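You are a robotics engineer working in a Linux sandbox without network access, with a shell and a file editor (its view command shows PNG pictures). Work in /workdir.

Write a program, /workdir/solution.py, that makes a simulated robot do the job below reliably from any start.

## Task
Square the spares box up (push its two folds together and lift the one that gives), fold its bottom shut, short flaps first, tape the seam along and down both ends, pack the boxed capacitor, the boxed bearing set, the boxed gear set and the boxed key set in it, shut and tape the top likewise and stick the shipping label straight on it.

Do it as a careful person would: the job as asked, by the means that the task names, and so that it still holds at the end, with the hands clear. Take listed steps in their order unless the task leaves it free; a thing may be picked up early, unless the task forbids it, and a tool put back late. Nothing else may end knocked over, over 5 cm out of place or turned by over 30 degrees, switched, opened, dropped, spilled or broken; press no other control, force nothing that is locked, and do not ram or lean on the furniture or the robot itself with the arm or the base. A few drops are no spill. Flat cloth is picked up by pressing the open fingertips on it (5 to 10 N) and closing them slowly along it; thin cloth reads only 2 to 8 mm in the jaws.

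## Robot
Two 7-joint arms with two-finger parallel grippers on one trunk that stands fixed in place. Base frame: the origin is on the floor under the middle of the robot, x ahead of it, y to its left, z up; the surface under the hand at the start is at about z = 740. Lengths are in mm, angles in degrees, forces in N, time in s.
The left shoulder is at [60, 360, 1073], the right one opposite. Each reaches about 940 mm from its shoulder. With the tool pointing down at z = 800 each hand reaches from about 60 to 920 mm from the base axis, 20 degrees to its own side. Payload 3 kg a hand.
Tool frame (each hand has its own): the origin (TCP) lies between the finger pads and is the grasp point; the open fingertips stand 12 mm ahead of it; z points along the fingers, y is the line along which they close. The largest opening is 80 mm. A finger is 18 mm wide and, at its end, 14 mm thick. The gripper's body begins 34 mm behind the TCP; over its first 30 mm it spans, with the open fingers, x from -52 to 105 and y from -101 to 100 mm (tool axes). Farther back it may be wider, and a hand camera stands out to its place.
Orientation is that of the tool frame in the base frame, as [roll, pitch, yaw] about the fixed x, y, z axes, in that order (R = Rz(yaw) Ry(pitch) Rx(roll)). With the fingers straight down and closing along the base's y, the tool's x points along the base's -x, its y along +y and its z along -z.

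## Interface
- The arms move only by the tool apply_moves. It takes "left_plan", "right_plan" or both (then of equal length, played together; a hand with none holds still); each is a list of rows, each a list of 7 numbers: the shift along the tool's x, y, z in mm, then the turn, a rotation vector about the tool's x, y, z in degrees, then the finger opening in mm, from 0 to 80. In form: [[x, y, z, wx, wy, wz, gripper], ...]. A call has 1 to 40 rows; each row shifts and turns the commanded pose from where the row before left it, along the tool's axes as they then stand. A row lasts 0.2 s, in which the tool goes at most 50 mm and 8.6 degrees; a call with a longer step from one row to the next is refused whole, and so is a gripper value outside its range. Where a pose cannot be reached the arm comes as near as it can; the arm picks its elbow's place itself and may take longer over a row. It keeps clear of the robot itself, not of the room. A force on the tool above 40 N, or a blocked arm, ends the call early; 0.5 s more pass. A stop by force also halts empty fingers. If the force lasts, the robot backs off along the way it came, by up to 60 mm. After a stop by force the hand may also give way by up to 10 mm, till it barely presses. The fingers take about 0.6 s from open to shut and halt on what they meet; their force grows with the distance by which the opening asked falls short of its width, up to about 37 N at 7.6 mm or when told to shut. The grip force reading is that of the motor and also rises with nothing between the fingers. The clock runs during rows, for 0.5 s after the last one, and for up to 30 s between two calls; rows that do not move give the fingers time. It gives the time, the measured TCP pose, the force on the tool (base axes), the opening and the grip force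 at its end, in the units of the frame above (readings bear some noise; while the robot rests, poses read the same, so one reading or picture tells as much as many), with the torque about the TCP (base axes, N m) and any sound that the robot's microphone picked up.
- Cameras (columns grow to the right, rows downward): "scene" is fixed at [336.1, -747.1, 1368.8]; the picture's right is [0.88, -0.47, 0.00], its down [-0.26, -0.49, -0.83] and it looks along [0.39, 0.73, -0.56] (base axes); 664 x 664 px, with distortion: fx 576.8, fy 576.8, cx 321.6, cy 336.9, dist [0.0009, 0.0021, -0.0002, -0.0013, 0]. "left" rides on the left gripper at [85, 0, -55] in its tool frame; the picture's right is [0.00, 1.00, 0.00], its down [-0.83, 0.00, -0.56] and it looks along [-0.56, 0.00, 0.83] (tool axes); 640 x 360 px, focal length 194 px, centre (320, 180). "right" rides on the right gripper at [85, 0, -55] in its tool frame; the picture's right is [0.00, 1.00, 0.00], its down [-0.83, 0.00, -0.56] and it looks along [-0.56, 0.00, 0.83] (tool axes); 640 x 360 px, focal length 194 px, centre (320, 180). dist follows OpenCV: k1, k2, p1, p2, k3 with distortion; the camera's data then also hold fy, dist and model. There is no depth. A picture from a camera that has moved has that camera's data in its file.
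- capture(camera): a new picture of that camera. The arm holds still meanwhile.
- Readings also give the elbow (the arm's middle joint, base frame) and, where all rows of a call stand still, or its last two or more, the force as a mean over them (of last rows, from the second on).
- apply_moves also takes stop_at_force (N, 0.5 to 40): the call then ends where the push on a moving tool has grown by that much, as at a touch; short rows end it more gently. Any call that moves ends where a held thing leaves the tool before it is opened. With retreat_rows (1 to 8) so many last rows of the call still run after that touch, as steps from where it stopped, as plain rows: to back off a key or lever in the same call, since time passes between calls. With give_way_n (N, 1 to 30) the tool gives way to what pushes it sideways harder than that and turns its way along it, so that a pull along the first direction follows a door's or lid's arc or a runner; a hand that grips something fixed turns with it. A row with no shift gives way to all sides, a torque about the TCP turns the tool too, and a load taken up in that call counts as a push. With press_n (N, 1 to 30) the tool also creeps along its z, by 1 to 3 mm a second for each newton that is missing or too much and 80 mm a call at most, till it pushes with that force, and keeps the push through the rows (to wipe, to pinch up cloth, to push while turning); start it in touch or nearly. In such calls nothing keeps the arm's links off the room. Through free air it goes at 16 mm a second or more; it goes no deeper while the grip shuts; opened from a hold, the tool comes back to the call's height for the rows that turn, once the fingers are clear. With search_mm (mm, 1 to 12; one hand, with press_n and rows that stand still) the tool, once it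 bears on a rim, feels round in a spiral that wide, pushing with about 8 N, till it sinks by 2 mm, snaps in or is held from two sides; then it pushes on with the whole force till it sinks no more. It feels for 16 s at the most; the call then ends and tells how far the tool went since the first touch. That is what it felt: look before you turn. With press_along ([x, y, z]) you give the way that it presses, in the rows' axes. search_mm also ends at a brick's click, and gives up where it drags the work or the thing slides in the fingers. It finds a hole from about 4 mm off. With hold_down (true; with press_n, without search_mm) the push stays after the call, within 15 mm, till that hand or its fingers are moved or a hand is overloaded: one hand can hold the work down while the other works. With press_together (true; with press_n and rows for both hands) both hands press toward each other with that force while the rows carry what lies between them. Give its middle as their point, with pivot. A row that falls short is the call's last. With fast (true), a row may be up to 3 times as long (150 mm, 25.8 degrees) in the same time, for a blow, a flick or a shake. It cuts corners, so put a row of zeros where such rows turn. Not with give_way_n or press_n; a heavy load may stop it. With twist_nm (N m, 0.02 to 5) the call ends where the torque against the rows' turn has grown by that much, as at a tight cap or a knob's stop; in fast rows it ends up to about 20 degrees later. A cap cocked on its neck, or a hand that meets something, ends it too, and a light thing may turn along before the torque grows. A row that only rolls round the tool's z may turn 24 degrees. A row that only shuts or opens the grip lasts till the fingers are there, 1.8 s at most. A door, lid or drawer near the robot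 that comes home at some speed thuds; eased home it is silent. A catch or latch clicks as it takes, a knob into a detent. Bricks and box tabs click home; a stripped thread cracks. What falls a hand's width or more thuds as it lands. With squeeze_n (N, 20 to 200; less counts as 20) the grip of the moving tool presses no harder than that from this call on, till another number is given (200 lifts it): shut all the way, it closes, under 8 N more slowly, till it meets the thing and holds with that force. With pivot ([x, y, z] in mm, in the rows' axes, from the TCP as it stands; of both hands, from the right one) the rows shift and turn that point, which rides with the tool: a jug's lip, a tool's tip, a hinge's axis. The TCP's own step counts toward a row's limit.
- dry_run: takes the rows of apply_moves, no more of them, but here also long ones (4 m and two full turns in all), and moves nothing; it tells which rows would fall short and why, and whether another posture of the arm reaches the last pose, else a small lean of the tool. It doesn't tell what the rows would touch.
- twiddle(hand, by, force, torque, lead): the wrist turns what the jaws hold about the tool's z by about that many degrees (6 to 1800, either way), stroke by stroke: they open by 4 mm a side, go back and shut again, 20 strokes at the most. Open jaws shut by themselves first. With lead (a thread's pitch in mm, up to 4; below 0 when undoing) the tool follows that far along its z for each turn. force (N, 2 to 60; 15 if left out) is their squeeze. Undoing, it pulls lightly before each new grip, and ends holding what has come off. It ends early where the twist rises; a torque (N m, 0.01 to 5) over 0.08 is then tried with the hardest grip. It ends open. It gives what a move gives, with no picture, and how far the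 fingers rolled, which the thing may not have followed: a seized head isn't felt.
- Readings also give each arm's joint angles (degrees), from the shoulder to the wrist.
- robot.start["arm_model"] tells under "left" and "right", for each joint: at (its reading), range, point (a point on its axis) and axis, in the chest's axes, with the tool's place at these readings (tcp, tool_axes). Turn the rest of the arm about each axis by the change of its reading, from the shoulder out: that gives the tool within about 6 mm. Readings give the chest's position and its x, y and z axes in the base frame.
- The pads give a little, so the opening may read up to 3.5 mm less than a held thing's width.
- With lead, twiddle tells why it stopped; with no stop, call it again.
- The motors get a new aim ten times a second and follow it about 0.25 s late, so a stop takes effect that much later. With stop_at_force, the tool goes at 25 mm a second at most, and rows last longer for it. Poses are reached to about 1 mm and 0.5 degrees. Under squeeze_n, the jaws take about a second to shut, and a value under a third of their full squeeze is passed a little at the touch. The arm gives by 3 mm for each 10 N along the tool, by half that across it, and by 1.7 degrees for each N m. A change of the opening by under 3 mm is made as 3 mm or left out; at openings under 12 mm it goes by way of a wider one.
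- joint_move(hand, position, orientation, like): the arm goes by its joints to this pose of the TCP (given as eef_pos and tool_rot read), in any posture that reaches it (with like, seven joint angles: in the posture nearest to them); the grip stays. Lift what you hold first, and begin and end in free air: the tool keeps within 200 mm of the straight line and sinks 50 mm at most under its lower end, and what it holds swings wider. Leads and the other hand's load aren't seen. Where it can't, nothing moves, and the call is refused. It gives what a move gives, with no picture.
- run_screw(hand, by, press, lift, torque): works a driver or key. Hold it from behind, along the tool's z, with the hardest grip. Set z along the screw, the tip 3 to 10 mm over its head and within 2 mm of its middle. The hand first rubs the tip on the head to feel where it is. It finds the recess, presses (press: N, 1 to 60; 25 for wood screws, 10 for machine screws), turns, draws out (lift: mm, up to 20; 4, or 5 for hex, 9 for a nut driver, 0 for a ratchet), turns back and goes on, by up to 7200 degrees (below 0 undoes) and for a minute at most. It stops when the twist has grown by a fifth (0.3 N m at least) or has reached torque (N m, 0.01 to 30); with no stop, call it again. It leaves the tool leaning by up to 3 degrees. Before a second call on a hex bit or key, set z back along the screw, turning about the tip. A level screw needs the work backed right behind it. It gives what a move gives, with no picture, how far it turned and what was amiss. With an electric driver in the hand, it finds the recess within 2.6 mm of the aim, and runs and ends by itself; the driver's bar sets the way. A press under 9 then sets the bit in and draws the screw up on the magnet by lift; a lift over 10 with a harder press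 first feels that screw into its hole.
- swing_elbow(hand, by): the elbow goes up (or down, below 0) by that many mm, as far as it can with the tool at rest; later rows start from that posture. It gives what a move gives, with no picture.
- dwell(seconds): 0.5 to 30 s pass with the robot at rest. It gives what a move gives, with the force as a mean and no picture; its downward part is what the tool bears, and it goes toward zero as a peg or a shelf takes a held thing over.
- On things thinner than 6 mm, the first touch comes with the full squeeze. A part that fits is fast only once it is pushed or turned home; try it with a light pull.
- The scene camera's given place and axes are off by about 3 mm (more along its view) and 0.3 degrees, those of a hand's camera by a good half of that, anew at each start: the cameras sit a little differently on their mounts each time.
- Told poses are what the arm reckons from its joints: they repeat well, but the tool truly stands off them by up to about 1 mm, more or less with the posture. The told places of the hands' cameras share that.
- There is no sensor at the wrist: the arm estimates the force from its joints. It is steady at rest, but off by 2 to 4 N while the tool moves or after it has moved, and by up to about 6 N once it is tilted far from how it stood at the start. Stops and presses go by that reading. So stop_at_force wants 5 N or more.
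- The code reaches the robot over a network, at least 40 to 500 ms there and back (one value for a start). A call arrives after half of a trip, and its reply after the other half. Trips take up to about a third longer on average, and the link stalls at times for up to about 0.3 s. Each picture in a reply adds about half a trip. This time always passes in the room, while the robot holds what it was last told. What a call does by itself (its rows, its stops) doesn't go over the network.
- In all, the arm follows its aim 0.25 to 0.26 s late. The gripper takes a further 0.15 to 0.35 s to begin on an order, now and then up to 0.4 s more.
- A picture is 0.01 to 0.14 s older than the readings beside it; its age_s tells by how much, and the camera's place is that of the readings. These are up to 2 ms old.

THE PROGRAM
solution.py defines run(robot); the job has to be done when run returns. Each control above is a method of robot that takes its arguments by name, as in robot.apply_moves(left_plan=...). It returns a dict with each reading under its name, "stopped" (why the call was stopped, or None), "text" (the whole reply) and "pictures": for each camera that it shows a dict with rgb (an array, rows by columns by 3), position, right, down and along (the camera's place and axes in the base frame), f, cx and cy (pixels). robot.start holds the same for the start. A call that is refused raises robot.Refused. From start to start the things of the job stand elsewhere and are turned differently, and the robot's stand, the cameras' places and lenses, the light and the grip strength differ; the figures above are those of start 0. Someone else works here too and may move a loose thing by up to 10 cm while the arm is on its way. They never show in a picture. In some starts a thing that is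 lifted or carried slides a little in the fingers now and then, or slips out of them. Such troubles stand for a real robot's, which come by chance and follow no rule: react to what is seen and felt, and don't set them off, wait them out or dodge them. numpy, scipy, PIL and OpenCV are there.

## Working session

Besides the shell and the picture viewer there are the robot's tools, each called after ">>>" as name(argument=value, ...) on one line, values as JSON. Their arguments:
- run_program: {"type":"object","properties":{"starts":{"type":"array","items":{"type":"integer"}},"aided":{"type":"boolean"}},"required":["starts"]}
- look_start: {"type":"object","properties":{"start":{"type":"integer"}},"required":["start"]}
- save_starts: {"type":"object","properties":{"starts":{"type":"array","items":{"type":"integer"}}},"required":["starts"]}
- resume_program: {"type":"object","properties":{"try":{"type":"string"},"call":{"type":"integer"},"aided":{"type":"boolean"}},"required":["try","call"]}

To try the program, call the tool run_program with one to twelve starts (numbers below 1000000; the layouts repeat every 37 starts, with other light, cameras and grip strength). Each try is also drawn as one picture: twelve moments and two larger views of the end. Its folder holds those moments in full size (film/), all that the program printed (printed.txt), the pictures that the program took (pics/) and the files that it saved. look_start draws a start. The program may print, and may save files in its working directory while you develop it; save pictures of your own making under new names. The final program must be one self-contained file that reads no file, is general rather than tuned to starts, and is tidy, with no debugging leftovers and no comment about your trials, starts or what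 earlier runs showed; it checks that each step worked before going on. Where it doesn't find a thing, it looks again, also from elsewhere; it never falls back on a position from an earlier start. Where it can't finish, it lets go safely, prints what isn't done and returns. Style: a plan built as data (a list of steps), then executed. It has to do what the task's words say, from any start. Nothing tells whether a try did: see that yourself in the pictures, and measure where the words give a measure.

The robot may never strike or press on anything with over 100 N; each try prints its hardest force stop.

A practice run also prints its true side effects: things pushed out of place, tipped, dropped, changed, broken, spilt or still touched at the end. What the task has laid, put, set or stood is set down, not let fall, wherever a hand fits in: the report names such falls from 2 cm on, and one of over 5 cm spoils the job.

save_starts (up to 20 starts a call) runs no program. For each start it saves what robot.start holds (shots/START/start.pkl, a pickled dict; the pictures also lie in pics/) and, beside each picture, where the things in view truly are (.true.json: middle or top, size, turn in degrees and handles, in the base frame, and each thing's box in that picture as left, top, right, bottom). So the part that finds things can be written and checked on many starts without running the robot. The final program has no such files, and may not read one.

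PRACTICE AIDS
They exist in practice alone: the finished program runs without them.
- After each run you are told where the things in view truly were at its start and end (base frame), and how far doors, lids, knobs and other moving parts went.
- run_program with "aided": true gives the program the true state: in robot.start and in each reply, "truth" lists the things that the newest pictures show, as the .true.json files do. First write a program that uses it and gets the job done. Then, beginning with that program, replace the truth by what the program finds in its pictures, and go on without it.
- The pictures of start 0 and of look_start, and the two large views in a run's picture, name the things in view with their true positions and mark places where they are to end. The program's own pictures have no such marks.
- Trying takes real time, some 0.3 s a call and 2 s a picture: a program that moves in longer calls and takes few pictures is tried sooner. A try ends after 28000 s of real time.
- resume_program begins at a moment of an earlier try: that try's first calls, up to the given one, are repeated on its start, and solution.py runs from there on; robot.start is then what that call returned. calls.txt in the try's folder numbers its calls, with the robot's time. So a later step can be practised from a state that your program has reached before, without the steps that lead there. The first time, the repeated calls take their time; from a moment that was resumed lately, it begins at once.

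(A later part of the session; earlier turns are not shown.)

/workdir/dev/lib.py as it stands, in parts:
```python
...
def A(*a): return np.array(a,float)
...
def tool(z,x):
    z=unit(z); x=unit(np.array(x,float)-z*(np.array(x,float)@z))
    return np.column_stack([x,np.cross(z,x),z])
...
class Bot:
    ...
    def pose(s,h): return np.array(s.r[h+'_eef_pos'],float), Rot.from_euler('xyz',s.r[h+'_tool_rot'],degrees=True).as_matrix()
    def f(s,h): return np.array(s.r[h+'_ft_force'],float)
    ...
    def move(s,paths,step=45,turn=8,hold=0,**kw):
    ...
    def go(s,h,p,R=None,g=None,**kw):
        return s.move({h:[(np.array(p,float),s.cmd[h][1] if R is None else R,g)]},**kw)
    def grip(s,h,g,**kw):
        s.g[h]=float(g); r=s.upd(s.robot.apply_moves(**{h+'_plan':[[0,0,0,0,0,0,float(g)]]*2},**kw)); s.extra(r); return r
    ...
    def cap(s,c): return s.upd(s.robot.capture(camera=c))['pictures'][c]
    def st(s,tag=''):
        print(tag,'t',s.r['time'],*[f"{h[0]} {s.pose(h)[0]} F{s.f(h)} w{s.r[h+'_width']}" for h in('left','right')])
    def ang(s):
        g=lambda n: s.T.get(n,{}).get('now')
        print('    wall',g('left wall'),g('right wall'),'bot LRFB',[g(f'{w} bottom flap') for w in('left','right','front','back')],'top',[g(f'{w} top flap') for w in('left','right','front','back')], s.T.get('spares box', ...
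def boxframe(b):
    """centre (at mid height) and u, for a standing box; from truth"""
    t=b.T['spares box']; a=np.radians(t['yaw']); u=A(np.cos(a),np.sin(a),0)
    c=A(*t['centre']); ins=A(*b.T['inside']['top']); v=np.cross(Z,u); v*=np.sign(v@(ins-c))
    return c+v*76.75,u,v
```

>>> resume_program(try="022_start4", call=77, aided=true)

```text
start 4: the program ran to its end; ended at 214 s after 26 calls; force stops 0; side effects: none; picture: runs/023_start4/film.png
truly, at the start (base frame, mm): spares box middle [537.0, 22.0, 742.0], turned -87.0 degrees; boxed capacitor middle [654.0, 286.0, 767.0], turned 37.0 degrees; spares box inside top [492.0, 19.0, 818.0], turned -87.0 degrees; boxed bearing set middle [736.0, 347.0, 766.0], turned 42.0 degrees; boxed gear set middle [589.0, 368.0, 769.0], turned 32.0 degrees; boxed key set middle [665.0, 437.0, 765.0], turned 48.0 degrees; shipping label middle [817.0, -300.0, 815.0], turned -72.0 degrees; spares box back bottom flap middle [456.0, -133.0, 751.0], turned to 0.0 degrees (shut 90.0, open 0.0); spares box back wall middle [545.0, -128.0, 751.0], turned to 178.0 degrees (shut 90.0, open 0.0); spares box front bottom flap middle [448.0, 17.0, 742.0], turned to 0.0 degrees (shut 90.0, open 0.0); spares box left bottom flap middle [450.0, 52.0, 748.0], turned to 0.0 degrees (shut 90.0, open 0.0); spares box left wall middle [535.0, 57.0, 748.0], turned to 2.0 degrees (shut 90.0, open 0.0); spares box right bottom flap middle [462.0, -168.0, 744.0], turned to -0.0 degrees (shut 90.0, open 0.0); spares box right wall middle [547.0, -163.0, 744.0], turned to 2.0 degrees (shut 90.0, open 0.0); spares box back top flap middle [633.0, -123.0, 751.0], turned to 0.0 degrees (shut 90.0, open 0.0); spares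 box front top flap middle [626.0, 26.0, 742.0], turned to 0.0 degrees (shut 90.0, open 0.0)
truly, at the end (base frame, mm): spares box middle [547.0, -174.0, 866.0], turned 1.0 degrees; spares box inside top [545.0, -97.0, 911.0], turned 1.0 degrees; boxed gear set middle [589.0, 368.0, 769.0], turned 32.0 degrees; boxed key set middle [665.0, 437.0, 765.0], turned 48.0 degrees; shipping label middle [817.0, -300.0, 815.0], turned -72.0 degrees; spares box front bottom flap middle [546.0, -145.0, 942.0], turned to 49.9 degrees (shut 90.0, open 0.0); spares box back bottom flap middle [546.0, -21.0, 955.0], turned to 1.2 degrees (shut 90.0, open 0.0); spares box right bottom flap middle [620.0, -95.0, 916.0], turned to 86.2 degrees (shut 90.0, open 0.0); spares box left bottom flap middle [473.0, -99.0, 915.0], turned to 87.6 degrees (shut 90.0, open 0.0); spares box back wall middle [546.0, -20.0, 866.0], turned to 90.9 degrees (shut 90.0, open 0.0); spares box left wall middle [435.0, -100.0, 866.0], turned to 89.1 degrees (shut 90.0, open 0.0); spares box right wall middle [658.0, -95.0, 866.0], turned to 89.1 degrees (shut 90.0, open 0.0); spares box front top flap middle [547.0, -173.0, 778.0], turned to 1.5 degrees (shut 90.0, open 0.0); spares box right top flap middle [658.0, -95.0, 782.0], turned to 0.2 degrees (shut 90.0, open 0.0); spares box left top flap middle [434.0, -100.0, 782.0], turned to -1.3 degrees (shut 90.0, open 0.0); picking board middle [658.0, 360.0, 746.0], turned 40.0 degrees
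truly, parts that move: spares box back bottom flap turns from 90 (shut) to 0 (open) degrees: 0 at the start, -1 to 6.1 on the way, 1.2 at the end; spares box back wall turns from 90 (shut) to 0 (open) degrees: 178 at the start, 87.7 to 178 on the way, 90.9 at the end; spares box front bottom flap turns from 90 (shut) to 0 (open) degrees: 0 at the start, 0 to 90 on the way, 49.9 at the end; spares box left bottom flap turns from 90 (shut) to 0 (open) degrees: 0 at the start, -1.5 to 115.7 on the way, 87.6 at the end; spares box left wall turns from 90 (shut) to 0 (open) degrees: 2 at the start, 2 to 92.3 on the way, 89.1 at the end; spares box right bottom flap turns from 90 (shut) to 0 (open) degrees: -0 at the start, -1.5 to 115.2 on the way, 86.2 at the end; spares box right wall turns from 90 (shut) to 0 (open) degrees: 2 at the start, 2 to 92.3 on the way, 89.1 at the end; spares box back top flap turns from 90 (shut) to 0 (open) degrees: 0 at the start, 0 to 6.2 on the way, 0.9 at the end
l [544.4  12.9 909.7] F[ 0.5 -1.1  5.3] w80.1 r [ 546.6 -145.7  983.1] F[-2.   1.6 -0.6] w49.7
    wall 89.3 89.3 bot LRFB [107.0, 106.6, 0.0, -0.1] top [-1.3, 0.2, 0.0, 0.4] [546.0, -112.0, 866.0] 1.0 90
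  >> stopped in row 9 (left hand): the force on the tool changed by as much as was asked; the commanded pose now lies on the row's line, as far along as the tool got
pressed t 183.7 l [544.2  11.9 903.8] F[ 1.7 -1.7  5.6] w79.4 r [ 546.7 -145.8  983.1] F[-2.5  0.9 -0.3] w49.7
    wall 89.3 89.3 bot LRFB [112.8, 111.6, 0.0, 0.4] top [-1.3, 0.2, 0.5, 0.0] [547.0, -113.0, 866.0] 1.0 90
15 t 186.8 l [544.3  14.6 903.7] F[0.9 3.2 5.6] w79.8 r [ 546.  -115.4  981.8] F[-2.1 -3.5  0. ] w49.7
    wall 89.3 89.3 bot LRFB [112.9, 111.9, 10.2, 0.9] top [-1.3, 0.2, 0.5, 0.8] [546.0, -111.0, 868.0] 1.0 91
40 t 189.8 l [544.2  15.1 903.5] F[0.4 4.4 5.6] w79.8 r [546.  -92.1 974.5] F[-1.4 -4.9  1.5] w49.7
    wall 88.9 88.9 bot LRFB [113.2, 112.5, 29.0, 3.8] top [-1.3, 0.2, 0.5, 2.3] [545.0, -107.0, 870.0] 1.0 91
65 t 192.8 l [544.3  14.9 903.3] F[1.2 3.6 4.8] w79.8 r [546.4 -74.1 958.1] F[-1.5 -3.   4.4] w49.7
    wall 89.3 89.3 bot LRFB [112.8, 112.0, 55.3, 4.4] top [-1.3, 0.2, 0.6, 6.2] [546.0, -105.0, 866.0] 1.0 90
85 t 195.7 l [544.5  13.2 903.7] F[1.3 0.7 4.4] w79.4 r [544.9 -62.8 939.6] F[-1.3  0.6  6.4] w49.7
    wall 89.2 89.2 bot LRFB [112.5, 111.8, 82.4, 3.3] top [-1.3, 0.2, 2.4, 4.2] [546.0, -107.0, 866.0] 1.0 90
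left out t 200.2 l [543.7  76.1 982.2] F[ 0.2 -0.1  0.4] w50.0 r [544.6 -62.8 939.1] F[-2.3  0.5  3.5] w49.7
    wall 89.1 89.1 bot LRFB [89.3, 89.1, 83.0, 1.2] top [-1.3, 0.2, 2.2, 4.2] [546.0, -107.0, 866.0] 1.0 90
30 t 204.4 l [544.3  34.4 970. ] F[-0.4  1.1  0.1] w50.0 r [544.9 -63.  939. ] F[-2.2  0.6  2. ] w49.7
    wall 89.1 89.1 bot LRFB [89.7, 89.7, 90.0, 2.8] top [-1.3, 0.2, 5.2, 1.3] [547.0, -124.0, 865.0] 1.0 84
65 t 207.7 l [544.9  10.7 951. ] F[ 0.   3.1 -0.7] w50.0 r [544.9 -64.3 937.6] F[-0.7 -1.1  0.1] w49.7
    wall 89.1 89.1 bot LRFB [88.9, 88.4, 74.1, 3.0] top [-1.3, 0.2, 2.3, 1.0] [547.0, -157.0, 866.0] 1.0 90
88 t 210.6 l [546.    6.2 932.6] F[0.7 9.9 0.6] w50.0 r [546.1 -68.4 937. ] F[-0.5 -7.4 -0.8] w49.7
    wall 89.1 89.1 bot LRFB [88.9, 88.4, 73.9, 6.1] top [-1.3, 0.2, 2.2, 1.0] [548.0, -162.0, 866.0] 1.0 90
free t 213.3 l [ 543.9   82.4 1051.6] F[-0.7  0.3  0. ] w50.0 r [ 547.5 -149.5 1052.3] F[-2.7 -0.8 -0.9] w49.7
    wall 89.1 89.1 bot LRFB [87.6, 86.2, 49.9, 1.2] top [-1.3, 0.2, 1.5, 0.9] [547.0, -174.0, 866.0] 1.0 90
```

```bash
cd /workdir; sed -n 92,97p runs/023_start4/calls.txt
cat > solution.py <<'E'
import sys; sys.path.insert(0,'/workdir/dev')
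from lib import *
def run(robot):
    b=Bot(robot)
    def rep(tag,c='left'): b.st(tag); b.cap(c); b.ang()
    b.cap('left')
    c,u,v=boxframe(b); S={'left':-1,'right':1}
    def tipl(h,s,z,al=55,g=50):
        al=np.radians(al); d=-v*S[h]; zz=-d*np.sin(al)-Z*np.cos(al); return c+d*(75-s)+Z*(50.5+z)-zz*12,tool(zz,d),g
    def arc(f,h,a0,a1,r,w): return [f(h,r*np.sin(np.radians(t))-w*np.cos(np.radians(t)),r*np.cos(np.radians(t))+w*np.sin(np.radians(t))) for t in np.linspace(a0,a1,int(abs(a1-a0)/10)+2)]
    for z in(10,6,3):
        b.move({'right':[tipl('right',48,z)]},step=3,hold=2); rep(z)
    r=b.move({'left':arc(tipl,'left',-10,60,58,9)+[tipl('left',48,20),tipl('left',48,8)]},step=8,hold=2); rep('fold')
    b.move({h:[tipl(h,10,50),tipl(h,-30,130)] for h in S}); rep('free')
    c,u,v=boxframe(b)
    def hold(z,x=-60,al=20):
        al=np.radians(al); zz=u*np.sin(al)-Z*np.cos(al); return c+u*x+Z*(54+z)-zz*12,tool(zz,-u),60
    b.move({'left':[hold(110)],'right':[(A(600,-490,950),tool(-Z,-X),50)]}); b.cap('right')
    b.move({'left':[hold(10)]},step=15,hold=2); rep('hold')
    b.move({'left':[hold(-2)]},step=3,hold=2); rep('hold')
    C=A(*b.T['red tape gun']['centre']); GA=-36
    p=C+A(GA,-18,-2)
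    b.move({'right':[(p+Z*60,tool(-Z,-X),50)]}); b.go('right',p,step=12,hold=2)
    b.grip('right',0)
    b.go('right',p+Z*140,step=15)
    def gun(roller,phi):
        a=u*np.cos(np.radians(phi))-Z*np.sin(np.radians(phi)); bb=np.cross(-v,a)
        return roller-a*(142-GA)+bb*34,tool(v,-a)
    b.move({'right':[(A(620,-380,1050),tool(Y,-X))]},turn=6); rep('up')
    b.move({'right':[gun(c+u*160+Z*100,95),gun(c+u*140+Z*0,95)]},turn=6,step=30,hold=2); rep('over'); print(b.r['right_joint angles'])
E
```

```text
92 195.7 s apply_moves
93 195.9 s capture
94 200.2 s apply_moves
95 200.5 s capture
96 204.4 s apply_moves
97 204.6 s capture
```

>>> resume_program(try="023_start4", call=94, aided=true)

```text
start 4: the program ran to its end; ended at 243 s after 25 calls; force stops 2, the hardest at 43 N; side effects: order box front bottom is still touched; order gun is still touched; picture: runs/024_start4/film.png
truly, at the start (base frame, mm): spares box middle [537.0, 22.0, 742.0], turned -87.0 degrees; boxed capacitor middle [654.0, 286.0, 767.0], turned 37.0 degrees; spares box inside top [492.0, 19.0, 818.0], turned -87.0 degrees; boxed bearing set middle [736.0, 347.0, 766.0], turned 42.0 degrees; boxed gear set middle [589.0, 368.0, 769.0], turned 32.0 degrees; boxed key set middle [665.0, 437.0, 765.0], turned 48.0 degrees; shipping label middle [817.0, -300.0, 815.0], turned -72.0 degrees; spares box back bottom flap middle [456.0, -133.0, 751.0], turned to 0.0 degrees (shut 90.0, open 0.0); spares box back wall middle [545.0, -128.0, 751.0], turned to 178.0 degrees (shut 90.0, open 0.0); spares box front bottom flap middle [448.0, 17.0, 742.0], turned to 0.0 degrees (shut 90.0, open 0.0); spares box left bottom flap middle [450.0, 52.0, 748.0], turned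 to 0.0 degrees (shut 90.0, open 0.0); spares box left wall middle [535.0, 57.0, 748.0], turned to 2.0 degrees (shut 90.0, open 0.0); spares box right bottom flap middle [462.0, -168.0, 744.0], turned to -0.0 degrees (shut 90.0, open 0.0); spares box right wall middle [547.0, -163.0, 744.0], turned to 2.0 degrees (shut 90.0, open 0.0); spares box back top flap middle [633.0, -123.0, 751.0], turned to 0.0 degrees (shut 90.0, open 0.0); spares box front top flap middle [626.0, 26.0, 742.0], turned to 0.0 degrees (shut 90.0, open 0.0)
truly, at the end (base frame, mm): spares box middle [540.0, -102.0, 866.0], turned -1.0 degrees; spares box inside top [541.0, -25.0, 911.0], turned -1.0 degrees; boxed gear set middle [589.0, 368.0, 769.0], turned 32.0 degrees; boxed key set middle [665.0, 437.0, 765.0], turned 48.0 degrees; shipping label middle [817.0, -300.0, 815.0], turned -72.0 degrees; spares box left bottom flap middle [469.0, -25.0, 914.0], turned to 88.3 degrees (shut 90.0, open 0.0); red tape gun middle [748.0, -36.0, 998.0], turned -175.0 degrees; spares box front bottom flap middle [540.0, -71.0, 939.0], turned to 54.0 degrees (shut 90.0, open 0.0); spares box left wall middle [431.0, -24.0, 866.0], turned to 88.5 degrees (shut 90.0, open 0.0); spares box back bottom flap middle [546.0, 51.0, 955.0], turned to 0.3 degrees (shut 90.0, open 0.0); spares box right bottom flap middle [616.0, -26.0, 916.0], turned to 86.3 degrees (shut 90.0, open 0.0); spares box back wall middle [546.0, 51.0, 866.0], turned to 91.5 degrees (shut 90.0, open 0.0); spares box left top flap middle [430.0, -24.0, 782.0], turned to -1.3 degrees (shut 90.0, open 0.0); spares box right wall middle [655.0, -27.0, 866.0], turned to 88.5 degrees (shut 90.0, open 0.0); spares box front top flap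 middle [540.0, -99.0, 778.0], turned to 4.2 degrees (shut 90.0, open 0.0); spares box back top flap middle [546.0, 51.0, 778.0], turned to 1.4 degrees (shut 90.0, open 0.0)
truly, parts that move: spares box back bottom flap turns from 90 (shut) to 0 (open) degrees: 0 at the start, -0.1 to 4.4 on the way, 0.3 at the end; spares box back wall turns from 90 (shut) to 0 (open) degrees: 178 at the start, 90.5 to 178 on the way, 91.5 at the end; spares box front bottom flap turns from 90 (shut) to 0 (open) degrees: 0 at the start, 0 to 90.3 on the way, 54 at the end; spares box left bottom flap turns from 90 (shut) to 0 (open) degrees: 0 at the start, 0 to 113.2 on the way, 88.3 at the end; spares box left wall turns from 90 (shut) to 0 (open) degrees: 2 at the start, 2 to 89.5 on the way, 88.5 at the end; spares box right bottom flap turns from 90 (shut) to 0 (open) degrees: -0 at the start, -0 to 112.5 on the way, 86.3 at the end; spares box right wall turns from 90 (shut) to 0 (open) degrees: 2 at the start, 2 to 89.5 on the way, 88.5 at the end; spares box back top flap turns from 90 (shut) to 0 (open) degrees: 0 at the start, -1.3 to 6.2 on the way, 1.4 at the end
10 t 202.4 l [543.5  76.2 981. ] F[ 0.4 -0.3  0.1] w50.0 r [545.4 -67.7 932.9] F[-2.5  2.2  5. ] w49.7
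    wall 89.1 89.1 bot LRFB [89.7, 89.7, 90.0, 1.2] top [-1.3, 0.2, 2.2, 4.2] [546.0, -107.0, 866.0] 1.0 90
6 t 204.3 l [543.3  76.3 981.1] F[ 0.5 -0.3  0.2] w50.0 r [546.5 -67.1 932.8] F[-3.3  1.3 12.1] w49.7
    wall 89.1 89.1 bot LRFB [90.0, 90.0, 90.3, 1.2] top [-1.3, 0.2, 2.2, 4.2] [546.0, -107.0, 866.0] 1.0 90
3 t 206.0 l [543.2  76.2 981.2] F[ 0.5 -0.3  0.3] w50.0 r [546.2 -67.3 932.7] F[-2.5  1.  20. ] w49.7
    wall 89.1 89.1 bot LRFB [90.0, 90.0, 90.3, 1.2] top [-1.3, 0.2, 2.2, 4.2] [546.0, -107.0, 866.0] 1.0 90
fold t 211.9 l [544.3   7.7 931. ] F[1.  3.8 0.2] w50.0 r [546.5 -68.9 925.9] F[-0.3 -0.4  4. ] w49.7
    wall 88.7 88.7 bot LRFB [97.5, 97.3, 86.6, 1.6] top [-1.3, 0.2, 15.1, -1.3] [547.0, -155.0, 861.0] 1.0 83
free t 214.6 l [ 543.4   84.8 1052.8] F[ 0.4 -0.5 -0.6] w50.0 r [ 547.1 -146.1 1051. ] F[-2.4  2.2 -0.2] w49.7
    wall 88.7 88.7 bot LRFB [87.9, 85.9, 50.2, 1.3] top [-1.3, 0.2, 5.4, 0.3] [546.0, -114.0, 866.0] 2.0 90
  OFF left [ 0.9  0.4 23.8] 0.2 [-68.8, -20.4, 114.2, 129.4, 6.5, 29.3, 45.8]
  >> stopped in row 7 (left hand): the force on the tool passed its limit at 43 N (the readings are from after the stop); the commanded pose is now the measured one
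hold t 221.6 l [480.2 -39.1 965.1] F[ 1.6 -1.3  1.6] w59.8 r [ 600.  -490.1  947.8] F[ 0.4  0.8 -0.4] w49.7
    wall 88.7 88.7 bot LRFB [88.2, 86.5, 55.0, 1.4] top [-1.3, 0.2, 5.4, 0.3] [546.0, -113.0, 866.0] 1.0 90
  OFF left [ 0.9 -2.2 29.3] 5.3 [-69.9, -24.0, 115.4, 125.9, 6.8, 35.2, 45.2]
  >> stopped in row 9 (left hand): the force on the tool passed its limit at 43 N (the readings are from after the stop); the commanded pose is now the measured one
hold t 224.6 l [480.2 -41.7 958.6] F[ 0.1 -1.5  2.6] w59.8 r [ 600.2 -489.7  947.8] F[ 0.8  2.6 -0.9] w49.7
    wall 88.5 88.5 bot LRFB [88.5, 86.8, 58.9, 0.3] top [-1.3, 0.2, 4.2, 0.3] [546.0, -106.0, 866.0] 1.0 90
up t 237.2 l [480.1 -41.7 958.3] F[ 0.4 -1.7  2.9] w59.8 r [ 620.2 -381.3 1047.6] F[-2.9  1.4 -5.9] w22.0
    wall 88.5 88.5 bot LRFB [88.3, 86.4, 55.5, 0.3] top [-1.3, 0.2, 4.2, 0.3] [541.0, -104.0, 866.0] 0.0 90
over t 242.8 l [480.2 -41.7 958.2] F[ 0.4 -1.3  1.5] w59.8 r [ 734.1  -31.9 1036.2] F[-3.8  2.9 -5.6] w22.0
    wall 88.5 88.5 bot LRFB [88.3, 86.3, 54.0, 0.3] top [-1.3, 0.2, 4.2, 0.3] [540.0, -102.0, 866.0] -1.0 90
[-5.7, 42.7, 22.9, 87.0, 83.5, 72.9, 57.5]
```

```bash
cd /workdir; cat > solution.py <<'E'
import sys; sys.path.insert(0,'/workdir/dev')
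from lib import *
def run(robot):
    b=Bot(robot)
    def rep(tag,c='left'):
        b.cap(c); g=lambda n:b.T.get(n,{}).get('now')
        print(tag,b.pose('left')[0][1:],b.f('left')[1:],b.pose('right')[0][1:],b.f('right')[1:],[g(w+' bottom flap') for w in('left','front','back')],[g(w+' top flap') for w in('front','back')],b.T['spares box']['centre'][1:],b.T['spares box']['tilt'])
    b.cap('left')
    c,u,v=boxframe(b); S={'left':-1,'right':1}
    def tipl(h,s,z,al=55,g=50):
        al=np.radians(al); d=-v*S[h]; zz=-d*np.sin(al)-Z*np.cos(al); return c+d*(75-s)+Z*(50.5+z)-zz*12,tool(zz,d),g
    def arc(f,h,a0,a1,r,w): return [f(h,r*np.sin(np.radians(t))-w*np.cos(np.radians(t)),r*np.cos(np.radians(t))+w*np.sin(np.radians(t))) for t in np.linspace(a0,a1,int(abs(a1-a0)/10)+2)]
    b.move({'right':[tipl('right',48,4)]},step=3,hold=2); rep(0)
    for a in range(-5,50,5):
        r=b.move({'left':arc(tipl,'left',a-5,a,58,9)[-1:]},step=8,hold=1); rep(a)
E
```

```text
(no output)
```

>>> resume_program(try="023_start4", call=94, aided=true)

```text
start 4: the program crashed; ended at 201 s after 1 calls; force stops 0; side effects: order box front bottom is still touched; picture: runs/025_start4/film.png
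truly, at the start (base frame, mm): spares box middle [537.0, 22.0, 742.0], turned -87.0 degrees; boxed capacitor middle [654.0, 286.0, 767.0], turned 37.0 degrees; spares box inside top [492.0, 19.0, 818.0], turned -87.0 degrees; boxed bearing set middle [736.0, 347.0, 766.0], turned 42.0 degrees; boxed gear set middle [589.0, 368.0, 769.0], turned 32.0 degrees; boxed key set middle [665.0, 437.0, 765.0], turned 48.0 degrees; shipping label middle [817.0, -300.0, 815.0], turned -72.0 degrees; spares box back bottom flap middle [456.0, -133.0, 751.0], turned to 0.0 degrees (shut 90.0, open 0.0); spares box back wall middle [545.0, -128.0, 751.0], turned to 178.0 degrees (shut 90.0, open 0.0); spares box front bottom flap middle [448.0, 17.0, 742.0], turned to 0.0 degrees (shut 90.0, open 0.0); spares box left bottom flap middle [450.0, 52.0, 748.0], turned to 0.0 degrees (shut 90.0, open 0.0); spares box left wall middle [535.0, 57.0, 748.0], turned to 2.0 degrees (shut 90.0, open 0.0); spares box right bottom flap middle [462.0, -168.0, 744.0], turned to -0.0 degrees (shut 90.0, open 0.0); spares box right wall middle [547.0, -163.0, 744.0], turned to 2.0 degrees (shut 90.0, open 0.0); spares box back top flap middle [633.0, -123.0, 751.0], turned to 0.0 degrees (shut 90.0, open 0.0); spares box front top flap middle [626.0, 26.0, 742.0], turned to 0.0 degrees (shut 90.0, open 0.0)
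truly, at the end (base frame, mm): spares box middle [546.0, -107.0, 866.0], turned 1.0 degrees; boxed key set middle [665.0, 437.0, 765.0], turned 48.0 degrees; shipping label middle [817.0, -300.0, 815.0], turned -72.0 degrees; spares box front bottom flap middle [546.0, -69.0, 922.0], turned to 83.0 degrees (shut 90.0, open 0.0); spares box back bottom flap middle [546.0, 46.0, 955.0], turned to 1.2 degrees (shut 90.0, open 0.0); spares box left bottom flap middle [472.0, -32.0, 914.0], turned to 89.3 degrees (shut 90.0, open 0.0); spares box back wall middle [546.0, 47.0, 866.0], turned to 90.9 degrees (shut 90.0, open 0.0); spares box left wall middle [434.0, -32.0, 866.0], turned to 89.1 degrees (shut 90.0, open 0.0); spares box right wall middle [658.0, -28.0, 866.0], turned to 89.1 degrees (shut 90.0, open 0.0); spares box front top flap middle [546.0, -106.0, 778.0], turned to 2.2 degrees (shut 90.0, open 0.0); spares box left top flap middle [433.0, -32.0, 782.0], turned to -1.3 degrees (shut 90.0, open 0.0); spares box right top flap middle [658.0, -28.0, 781.0], turned to 0.2 degrees (shut 90.0, open 0.0); picking board middle [658.0, 360.0, 746.0], turned 40.0 degrees; label feeder middle [842.0, -292.0, 777.0], turned -72.0 degrees
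truly, parts that move: spares box back bottom flap turns from 90 (shut) to 0 (open) degrees: 0 at the start, 0 to 1.2 on the way, 1.2 at the end; spares box back wall turns from 90 (shut) to 0 (open) degrees: 178 at the start, 90.9 to 178 on the way, 90.9 at the end; spares box front bottom flap turns from 90 (shut) to 0 (open) degrees: 0 at the start, 0 to 83 on the way, 83 at the end; spares box left bottom flap turns from 90 (shut) to 0 (open) degrees: 0 at the start, 0 to 89.3 on the way, 89.3 at the end; spares box left wall turns from 90 (shut) to 0 (open) degrees: 2 at the start, 2 to 89.1 on the way, 89.1 at the end; spares box right bottom flap turns from 90 (shut) to 0 (open) degrees: -0 at the start, -0 to -0 on the way, -0 at the end; spares box right wall turns from 90 (shut) to 0 (open) degrees: 2 at the start, 2 to 89.1 on the way, 89.1 at the end; spares box back top flap turns from 90 (shut) to 0 (open) degrees: 0 at the start, 0 to 4.2 on the way, 4.2 at the end
Traceback (most recent call last):
  File "solution.py", line 9, in run
    c,u,v=boxframe(b); S={'left':-1,'right':1}
          ~~~~~~~~^^^
  File "/workdir/dev/lib.py", line 82, in boxframe
    c=A(*t['centre']); ins=A(*b.T['inside']['top']); v=np.cross(Z,u); v*=np.sign(v@(ins-c))
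                              ~~~^^^^^^^^^^
KeyError: 'inside'
```

```bash
cd /workdir; python3 - <<'E'
s=open('dev/lib.py').read()
s=s[:s.index('def boxframe')]+'''def boxframe(b,up=1):
    """centre (at mid height) and u, for a standing box; from truth. up=1 bottom up"""
    t=b.T['spares box']; a=np.radians(t['yaw']); u=A(np.cos(a),np.sin(a),0)
    c=A(*t['centre']); v=np.cross(Z,u)
    return c+v*up*76.75,u,v
'''
open('dev/lib.py','w').write(s)
E
```

```text
(no output)
```

>>> resume_program(try="023_start4", call=94, aided=true)

```text
start 4: the program ran to its end; ended at 220 s after 25 calls; force stops 0; side effects: order box back bottom is still touched; order box front bottom is still touched; picture: runs/026_start4/film.png
truly, at the start (base frame, mm): spares box middle [537.0, 22.0, 742.0], turned -87.0 degrees; boxed capacitor middle [654.0, 286.0, 767.0], turned 37.0 degrees; spares box inside top [492.0, 19.0, 818.0], turned -87.0 degrees; boxed bearing set middle [736.0, 347.0, 766.0], turned 42.0 degrees; boxed gear set middle [589.0, 368.0, 769.0], turned 32.0 degrees; boxed key set middle [665.0, 437.0, 765.0], turned 48.0 degrees; shipping label middle [817.0, -300.0, 815.0], turned -72.0 degrees; spares box back bottom flap middle [456.0, -133.0, 751.0], turned to 0.0 degrees (shut 90.0, open 0.0); spares box back wall middle [545.0, -128.0, 751.0], turned to 178.0 degrees (shut 90.0, open 0.0); spares box front bottom flap middle [448.0, 17.0, 742.0], turned to 0.0 degrees (shut 90.0, open 0.0); spares box left bottom flap middle [450.0, 52.0, 748.0], turned to 0.0 degrees (shut 90.0, open 0.0); spares box left wall middle [535.0, 57.0, 748.0], turned to 2.0 degrees (shut 90.0, open 0.0); spares box right bottom flap middle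 [462.0, -168.0, 744.0], turned to -0.0 degrees (shut 90.0, open 0.0); spares box right wall middle [547.0, -163.0, 744.0], turned to 2.0 degrees (shut 90.0, open 0.0); spares box back top flap middle [633.0, -123.0, 751.0], turned to 0.0 degrees (shut 90.0, open 0.0); spares box front top flap middle [626.0, 26.0, 742.0], turned to 0.0 degrees (shut 90.0, open 0.0)
truly, at the end (base frame, mm): spares box middle [547.0, -133.0, 862.0], turned 1.0 degrees; boxed gear set middle [589.0, 368.0, 769.0], turned 32.0 degrees; shipping label middle [817.0, -300.0, 815.0], turned -72.0 degrees; spares box back bottom flap middle [546.0, 9.0, 956.0], turned to 11.2 degrees (shut 90.0, open 0.0); spares box front bottom flap middle [546.0, -97.0, 914.0], turned to 90.3 degrees (shut 90.0, open 0.0); spares box left bottom flap middle [473.0, -60.0, 912.0], turned to 90.0 degrees (shut 90.0, open 0.0); spares box back wall middle [546.0, 20.0, 868.0], turned to 90.9 degrees (shut 90.0, open 0.0); spares box left wall middle [435.0, -58.0, 865.0], turned to 89.1 degrees (shut 90.0, open 0.0); spares box front top flap middle [546.0, -118.0, 776.0], turned to 18.1 degrees (shut 90.0, open 0.0); spares box right top flap middle [658.0, -51.0, 780.0], turned to 0.2 degrees (shut 90.0, open 0.0); spares box left top flap middle [434.0, -55.0, 781.0], turned to -1.3 degrees (shut 90.0, open 0.0); label feeder middle [842.0, -292.0, 777.0], turned -72.0 degrees; picking board middle [658.0, 360.0, 746.0], turned 40.0 degrees
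truly, parts that move: spares box back bottom flap turns from 90 (shut) to 0 (open) degrees: 0 at the start, 0 to 11.2 on the way, 11.2 at the end; spares box back wall turns from 90 (shut) to 0 (open) degrees: 178 at the start, 90.9 to 178 on the way, 90.9 at the end; spares box front bottom flap turns from 90 (shut) to 0 (open) degrees: 0 at the start, 0 to 90.3 on the way, 90.3 at the end; spares box left bottom flap turns from 90 (shut) to 0 (open) degrees: 0 at the start, 0 to 90 on the way, 90 at the end; spares box left wall turns from 90 (shut) to 0 (open) degrees: 2 at the start, 2 to 89.1 on the way, 89.1 at the end; spares box right bottom flap turns from 90 (shut) to 0 (open) degrees: -0 at the start, -0 to -0 on the way, -0 at the end; spares box right wall turns from 90 (shut) to 0 (open) degrees: 2 at the start, 2 to 89.1 on the way, 89.1 at the end; spares box back top flap turns from 90 (shut) to 0 (open) degrees: 0 at the start, 0 to 4.2 on the way, 4.2 at the end
0 [ 76.3 981.2] [-0.2  0.1] [-66.8 932.4] [ 2.  17.6] [90.0, 90.3, 1.2] [2.2, 4.2] [-107.0, 866.0] 90
-5 [ 69.2 980. ] [-0.6  0.8] [-66.7 932.4] [ 1.9 17.8] [90.0, 90.3, 1.2] [2.2, 4.2] [-107.0, 866.0] 90
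0 [ 63.9 981. ] [-0.3  0.6] [-66.9 932.4] [ 1.9 18.3] [90.0, 90.3, 1.2] [2.2, 4.2] [-107.0, 866.0] 90
5 [ 59.1 981.3] [ 0.2 -0.3] [-66.8 932.3] [ 2.  17.8] [90.0, 90.3, 1.2] [4.2, 4.2] [-110.0, 866.0] 90
10 [ 53.9 981.9] [0. 0.] [-66.9 932.2] [ 1.9 16.9] [90.0, 90.3, 2.7] [6.5, 4.2] [-113.0, 866.0] 90
15 [ 49.2 981.5] [0.2 0.6] [-66.9 932. ] [ 1.8 16.8] [90.0, 90.3, 4.1] [8.6, 4.2] [-116.0, 866.0] 90
20 [ 44.2 980.6] [1.3 0.5] [-66.7 931.6] [ 2.  15.9] [90.0, 90.3, 4.3] [11.5, 4.2] [-120.0, 865.0] 90
25 [ 39.6 979.4] [1.7 0.8] [-66.7 931.1] [ 1.9 14.5] [90.0, 90.3, 4.5] [14.0, 4.2] [-124.0, 864.0] 89
30 [ 34.4 978.4] [0.3 0.3] [-66.9 930.7] [ 1.8 13.1] [90.0, 90.3, 4.8] [16.7, 4.2] [-128.0, 863.0] 89
35 [ 29.7 975.6] [2.3 0.5] [-66.9 930.3] [ 1.7 12.7] [90.0, 90.3, 5.8] [18.6, 4.2] [-132.0, 862.0] 88
40 [ 26.1 974.2] [3.7 0. ] [-66.9 930.4] [ 1.6 12.3] [90.0, 90.3, 9.2] [18.6, 4.2] [-132.0, 862.0] 88
45 [ 22.  971.3] [4.6 0.3] [-67.  931.2] [ 1.9 14.5] [90.0, 90.3, 11.2] [18.1, 4.2] [-133.0, 862.0] 88
```

```bash
cd /workdir; python3 - <<'E'
s=open('solution.py').read()
s=s.replace("b.move({'right':[tipl('right',48,4)]},step=3,hold=2); rep(0)","b.move({'right':[tipl('right',44,25),tipl('right',38,18,0),tipl('right',35,0,0)]},step=5,hold=2); rep(0)")
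s=s.replace("range(-5,50,5)","range(5,86,10)").replace("a-5,a,58,9)[-1:]","a-10,a,58,9)[1:]")
open('solution.py','w').write(s)
E
```

```text
(no output)
```

>>> resume_program(try="023_start4", call=94, aided=true)

```text
start 4: the program ran to its end; ended at 221 s after 21 calls; force stops 0; side effects: order box back bottom is still touched; order box front bottom is still touched; picture: runs/027_start4/film.png
truly, at the start (base frame, mm): spares box middle [537.0, 22.0, 742.0], turned -87.0 degrees; boxed capacitor middle [654.0, 286.0, 767.0], turned 37.0 degrees; spares box inside top [492.0, 19.0, 818.0], turned -87.0 degrees; boxed bearing set middle [736.0, 347.0, 766.0], turned 42.0 degrees; boxed gear set middle [589.0, 368.0, 769.0], turned 32.0 degrees; boxed key set middle [665.0, 437.0, 765.0], turned 48.0 degrees; shipping label middle [817.0, -300.0, 815.0], turned -72.0 degrees; spares box back bottom flap middle [456.0, -133.0, 751.0], turned to 0.0 degrees (shut 90.0, open 0.0); spares box back wall middle [545.0, -128.0, 751.0], turned to 178.0 degrees (shut 90.0, open 0.0); spares box front bottom flap middle [448.0, 17.0, 742.0], turned to 0.0 degrees (shut 90.0, open 0.0); spares box left bottom flap middle [450.0, 52.0, 748.0], turned to 0.0 degrees (shut 90.0, open 0.0); spares box left wall middle [535.0, 57.0, 748.0], turned to 2.0 degrees (shut 90.0, open 0.0); spares box right bottom flap middle [462.0, -168.0, 744.0], turned to -0.0 degrees (shut 90.0, open 0.0); spares box right wall middle [547.0, -163.0, 744.0], turned to 2.0 degrees (shut 90.0, open 0.0); spares box back top flap middle [633.0, -123.0, 751.0], turned to 0.0 degrees (shut 90.0, open 0.0); spares box front top flap middle [626.0, 26.0, 742.0],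 turned to 0.0 degrees (shut 90.0, open 0.0)
truly, at the end (base frame, mm): spares box middle [547.0, -120.0, 866.0], turned 1.0 degrees; spares box inside top [546.0, -43.0, 911.0], turned 1.0 degrees; shipping label middle [817.0, -300.0, 815.0], turned -72.0 degrees; spares box back bottom flap middle [548.0, -4.0, 923.0], turned to 80.3 degrees (shut 90.0, open 0.0); spares box front bottom flap middle [547.0, -82.0, 917.0], turned to 90.3 degrees (shut 90.0, open 0.0); spares box left bottom flap middle [473.0, -45.0, 913.0], turned to 90.0 degrees (shut 90.0, open 0.0); spares box right bottom flap middle [621.0, -41.0, 913.0], turned to 90.0 degrees (shut 90.0, open 0.0); spares box back wall middle [547.0, 34.0, 866.0], turned to 90.9 degrees (shut 90.0, open 0.0); spares box left wall middle [435.0, -44.0, 866.0], turned to 89.1 degrees (shut 90.0, open 0.0); spares box front top flap middle [547.0, -115.0, 778.0], turned to 7.1 degrees (shut 90.0, open 0.0); spares box left top flap middle [434.0, -44.0, 781.0], turned to -1.3 degrees (shut 90.0, open 0.0); spares box right top flap middle [659.0, -41.0, 781.0], turned to 0.2 degrees (shut 90.0, open 0.0); label feeder middle [842.0, -292.0, 777.0], turned -72.0 degrees; picking board middle [658.0, 360.0, 746.0], turned 40.0 degrees
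truly, parts that move: spares box back bottom flap turns from 90 (shut) to 0 (open) degrees: 0 at the start, 0 to 80.3 on the way, 80.3 at the end; spares box back wall turns from 90 (shut) to 0 (open) degrees: 178 at the start, 90.9 to 178 on the way, 90.9 at the end; spares box front bottom flap turns from 90 (shut) to 0 (open) degrees: 0 at the start, 0 to 90.3 on the way, 90.3 at the end; spares box left bottom flap turns from 90 (shut) to 0 (open) degrees: 0 at the start, 0 to 90 on the way, 90 at the end; spares box left wall turns from 90 (shut) to 0 (open) degrees: 2 at the start, 2 to 89.1 on the way, 89.1 at the end; spares box right bottom flap turns from 90 (shut) to 0 (open) degrees: -0 at the start, -0 to 90 on the way, 90 at the end; spares box right wall turns from 90 (shut) to 0 (open) degrees: 2 at the start, 2 to 89.1 on the way, 89.1 at the end; spares box back top flap turns from 90 (shut) to 0 (open) degrees: 0 at the start, 0 to 4.2 on the way, 1.2 at the end
0 [ 76.2 981.1] [-0.1 -0.4] [-68.5 930.5] [1.8 7.1] [89.9, 90.2, 1.2] [7.0, 1.2] [-120.0, 866.0] 90
5 [ 58.4 981.6] [ 1.  -1.1] [-68.6 930.5] [1.7 7.1] [89.9, 90.2, 1.2] [7.0, 1.2] [-120.0, 866.0] 90
15 [ 48.5 980.8] [ 1.5 -0.2] [-68.8 930.5] [1.2 7.3] [89.9, 90.2, 1.6] [7.1, 1.2] [-120.0, 866.0] 90
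25 [ 40.4 979.2] [ 4.2 -0.3] [-69.7 930.2] [-1.6  9.4] [90.0, 90.3, 8.0] [7.9, 1.2] [-121.0, 866.0] 90
35 [ 31.9 976.9] [7.  1.1] [-70.9 930.5] [-4.1  9.7] [90.0, 90.3, 14.8] [8.7, 1.2] [-122.0, 866.0] 90
45 [ 22.8 971.5] [6.4 2.9] [-71.  930.5] [-4.4  9.6] [90.0, 90.3, 24.5] [8.7, 1.2] [-122.0, 866.0] 90
55 [ 14.3 966.6] [2.5 6.1] [-70.6 930.5] [-3.3  9.3] [90.0, 90.3, 34.6] [8.5, 1.2] [-122.0, 866.0] 90
65 [  7.1 960.1] [1.7 9. ] [-70.  930.5] [-1.7  8.7] [90.0, 90.3, 48.5] [8.0, 1.2] [-121.0, 866.0] 90
75 [  1.4 950.3] [-0.7  7.3] [-68.9 930.5] [1.4 9.4] [90.0, 90.3, 65.1] [7.2, 1.2] [-120.0, 866.0] 90
85 [ -2.2 940.1] [-1.2  6.4] [-68.7 930.5] [1.8 8.9] [90.0, 90.3, 80.3] [7.1, 1.2] [-120.0, 866.0] 90
```

```bash
cd /workdir; tail -1 runs/027_start4/calls.txt
cat > solution.py <<'E'
import sys; sys.path.insert(0,'/workdir/dev')
from lib import *
def run(robot):
    b=Bot(robot)
    def rep(tag,c='left'): b.st(tag); b.cap(c); b.ang()
    b.cap('left')
    c,u,v=boxframe(b); S={'left':-1,'right':1}
    def tipl(h,s,z,al=55,g=50):
        al=np.radians(al); d=-v*S[h]; zz=-d*np.sin(al)-Z*np.cos(al); return c+d*(75-s)+Z*(50.5+z)-zz*12,tool(zz,d),g
    b.move({'left':[tipl('left',50,8)]},step=6,hold=4); rep('fold')
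    b.move({'left':[tipl('left',10,50),tipl('left',-30,130)],'right':[tipl('right',20,60,0),tipl('right',-30,130,0)]}); rep('free')
    c,u,v=boxframe(b)
    def hold(z,x=-60,al=10):
        al=np.radians(al); zz=u*np.sin(al)-Z*np.cos(al); return c+u*x+Z*(54+z)-zz*12,tool(zz,-u),60
    b.move({'left':[hold(110)],'right':[(A(600,-490,950),tool(-Z,-X),50)]}); b.cap('right')
    b.move({'left':[hold(10)]},step=15,hold=2); rep('hold')
    b.move({'left':[hold(-2)]},step=3,hold=2); rep('hold'); print(b.r['left_joint angles'])
    C=A(*b.T['red tape gun']['centre']); GA=-36
    p=C+A(GA,-18,-2)
    b.move({'right':[(p+Z*60,tool(-Z,-X),50)]}); b.go('right',p,step=12,hold=2)
    b.grip('right',0)
    b.go('right',p+Z*140,step=15)
    def gun(roller,phi):
        a=u*np.cos(np.radians(phi))-Z*np.sin(np.radians(phi)); bb=np.cross(-v,a)
        return roller-a*(142-GA)+bb*34,tool(v,-a)
    b.move({'right':[(A(620,-380,1050),tool(Y,-X))]},turn=6); rep('up')
    b.move({'right':[gun(c+u*160+Z*100,95),gun(c+u*140+Z*0,95)]},turn=6,step=30,hold=2); rep('over'); print(b.r['right_joint angles'],c,u)
E
```

```text
115 220.7 s capture
```

>>> resume_program(try="027_start4", call=115, aided=true)

```text
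start 4: the program ran to its end; ended at 253 s after 19 calls; force stops 0; side effects: order box back bottom is still touched; order box front bottom is still touched; order gun is still touched; picture: runs/028_start4/film.png
truly, at the start (base frame, mm): spares box middle [537.0, 22.0, 742.0], turned -87.0 degrees; boxed capacitor middle [654.0, 286.0, 767.0], turned 37.0 degrees; spares box inside top [492.0, 19.0, 818.0], turned -87.0 degrees; boxed bearing set middle [736.0, 347.0, 766.0], turned 42.0 degrees; boxed gear set middle [589.0, 368.0, 769.0], turned 32.0 degrees; boxed key set middle [665.0, 437.0, 765.0], turned 48.0 degrees; shipping label middle [817.0, -300.0, 815.0], turned -72.0 degrees; spares box back bottom flap middle [456.0, -133.0, 751.0], turned to 0.0 degrees (shut 90.0, open 0.0); spares box back wall middle [545.0, -128.0, 751.0], turned to 178.0 degrees (shut 90.0, open 0.0); spares box front bottom flap middle [448.0, 17.0, 742.0], turned to 0.0 degrees (shut 90.0, open 0.0); spares box left bottom flap middle [450.0, 52.0, 748.0], turned to 0.0 degrees (shut 90.0, open 0.0); spares box left wall middle [535.0, 57.0, 748.0], turned to 2.0 degrees (shut 90.0, open 0.0); spares box right bottom flap middle [462.0, -168.0, 744.0], turned to -0.0 degrees (shut 90.0, open 0.0); spares box right wall middle [547.0, -163.0, 744.0], turned to 2.0 degrees (shut 90.0, open 0.0); spares box back top flap middle [633.0, -123.0, 751.0], turned to 0.0 degrees (shut 90.0, open 0.0); spares box front top flap middle [626.0, 26.0, 742.0], turned to 0.0 degrees (shut 90.0, open 0.0)
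truly, at the end (base frame, mm): spares box middle [545.0, -125.0, 866.0], turned -1.0 degrees; boxed capacitor middle [654.0, 286.0, 767.0], turned 37.0 degrees; spares box inside top [546.0, -48.0, 911.0], turned -1.0 degrees; boxed bearing set middle [736.0, 347.0, 766.0], turned 42.0 degrees; boxed gear set middle [589.0, 368.0, 769.0], turned 32.0 degrees; boxed key set middle [665.0, 437.0, 765.0], turned 48.0 degrees; shipping label middle [817.0, -300.0, 815.0], turned -72.0 degrees; spares box left bottom flap middle [473.0, -47.0, 913.0], turned to 90.0 degrees (shut 90.0, open 0.0); red tape gun middle [748.0, -60.0, 996.0], turned -178.0 degrees; spares box front bottom flap middle [545.0, -87.0, 917.0], turned to 90.3 degrees (shut 90.0, open 0.0); spares box back bottom flap middle [548.0, -10.0, 917.0], turned to 90.3 degrees (shut 90.0, open 0.0); spares box left wall middle [435.0, -46.0, 866.0], turned to 89.6 degrees (shut 90.0, open 0.0); spares box back wall middle [549.0, 29.0, 866.0], turned to 90.4 degrees (shut 90.0, open 0.0); spares box right bottom flap middle [620.0, -50.0, 913.0], turned to 90.0 degrees (shut 90.0, open 0.0); spares box left top flap middle [434.0, -46.0, 782.0], turned to -1.3 degrees (shut 90.0, open 0.0); spares box front top flap middle [545.0, -124.0, 778.0], turned to 1.4 degrees (shut 90.0, open 0.0)
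truly, parts that move: spares box back bottom flap turns from 90 (shut) to 0 (open) degrees: 0 at the start, 0 to 90.3 on the way, 90.3 at the end; spares box back wall turns from 90 (shut) to 0 (open) degrees: 178 at the start, 90.3 to 178 on the way, 90.4 at the end; spares box front bottom flap turns from 90 (shut) to 0 (open) degrees: 0 at the start, 0 to 90.3 on the way, 90.3 at the end; spares box left bottom flap turns from 90 (shut) to 0 (open) degrees: 0 at the start, 0 to 90 on the way, 90 at the end; spares box left wall turns from 90 (shut) to 0 (open) degrees: 2 at the start, 2 to 89.7 on the way, 89.6 at the end; spares box right bottom flap turns from 90 (shut) to 0 (open) degrees: -0 at the start, -0 to 90 on the way, 90 at the end; spares box right wall turns from 90 (shut) to 0 (open) degrees: 2 at the start, 2 to 89.7 on the way, 89.6 at the end; spares box back top flap turns from 90 (shut) to 0 (open) degrees: 0 at the start, 0 to 4.2 on the way, 2.7 at the end
fold t 223.1 l [544.5  -8.4 932.7] F[ 0.8 -0.4  9.3] w50.0 r [546.2 -68.8 930.5] F[-1.2  1.4  8.8] w49.7
    wall 89.1 None bot LRFB [90.0, None, 90.3, 90.3] top [-1.3, 0.2, 7.3, None] [547.0, -120.0, 866.0] 1.0 90
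free t 225.2 l [ 543.    71.5 1050. ] F[ 0.3 -0.2 -1.3] w50.0 r [ 546.3 -150.2 1054.9] F[0.9 0.  0.6] w49.7
    wall 89.5 None bot LRFB [87.5, None, 52.7, 47.4] top [-1.3, 0.2, 1.2, None] [544.0, -125.0, 866.0] -1.0 90
hold t 232.2 l [482.7 -47.8 941.6] F[ 1.5 -0.6  7.7] w59.5 r [ 598.4 -492.   947.2] F[ 0.2  0.1 -0.6] w49.7
    wall 89.7 89.7 bot LRFB [89.0, 89.0, 78.7, 79.3] top [-1.3, 0.2, 1.3, None] [545.0, -125.0, 866.0] -1.0 90
hold t 234.6 l [482.9 -48.4 932.1] F[-1.1  0.1 14.4] w58.8 r [ 598.2 -492.   947.3] F[-1.   1.1 -0.2] w49.7
    wall 89.6 89.6 bot LRFB [89.8, 89.8, 90.1, 90.1] top [-1.3, 0.2, 1.3, None] [545.0, -125.0, 866.0] -1.0 90
[3.0, 19.7, 42.9, 122.6, -32.6, 39.4, 67.1]
up t 246.8 l [482.9 -48.6 932. ] F[-1.2  0.8 14.6] w58.8 r [ 619.2 -382.3 1047.3] F[-3.   1.5 -6.8] w22.0
    wall 89.6 89.6 bot LRFB [90.0, 90.0, 90.3, 90.3] top [-1.3, 0.2, 1.5, None] [545.0, -125.0, 866.0] -1.0 90
over t 252.4 l [482.9 -48.6 932. ] F[-0.8 -0.5 14.3] w58.8 r [ 734.8  -54.4 1036.5] F[-3.   0.9 -7.5] w22.0
    wall 89.6 89.6 bot LRFB [90.0, 90.0, 90.3, 90.3] top [-1.3, 0.2, 1.4, None] [545.0, -125.0, 866.0] -1.0 90
[0.7, 38.7, 11.5, 90.7, 91.1, 76.8, 55.6] [545.3 -48.3 866. ] [ 1. -0.  0.]
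```

```bash
cd /workdir; tail -1 runs/028_start4/calls.txt
cat > solution.py <<'E'
import sys; sys.path.insert(0,'/workdir/dev')
from lib import *
def run(robot):
    b=Bot(robot)
    def rep(tag,cam='left'):
        b.cap(cam); p,R=b.pose('right'); t=b.T['spares box']
        print(tag,p+R@A(-178,34*SG,0)-c,'F',b.f('right'),b.f('left'),'w',b.r['right_width'],t['centre'],t['tilt'],[n for n in b.T if 'tape' in n and 'gun' not in n])
    b.cap('left')
    c,u,v=boxframe(b); GA=-36
    def gun(x,z,phi):
        a=u*np.cos(np.radians(phi))-Z*np.sin(np.radians(phi)); bb=np.cross(-v,a)
        return c+u*x+Z*z-a*(142-GA)+bb*34,tool(v,-a)
    SG=-1
    rep('0')
    for x in(128,125,122,119):
        b.go('right',*gun(x,0,95),step=3,hold=2); rep(x)
    for z in(15,30,50):
        b.go('right',*gun(119,z,95),step=4,hold=2); rep(z)
    b.move({'right':[gun(113+7*np.cos(t),54+9*np.sin(t),95) for t in np.linspace(0,np.pi/2,6)]},step=3,hold=2); rep('edge')
    for x in(90,60):
        b.go('right',*gun(x,63,95),step=4,hold=2); rep(x)
    b.cap('scene')
E
```

```text
134 252.7 s capture
```

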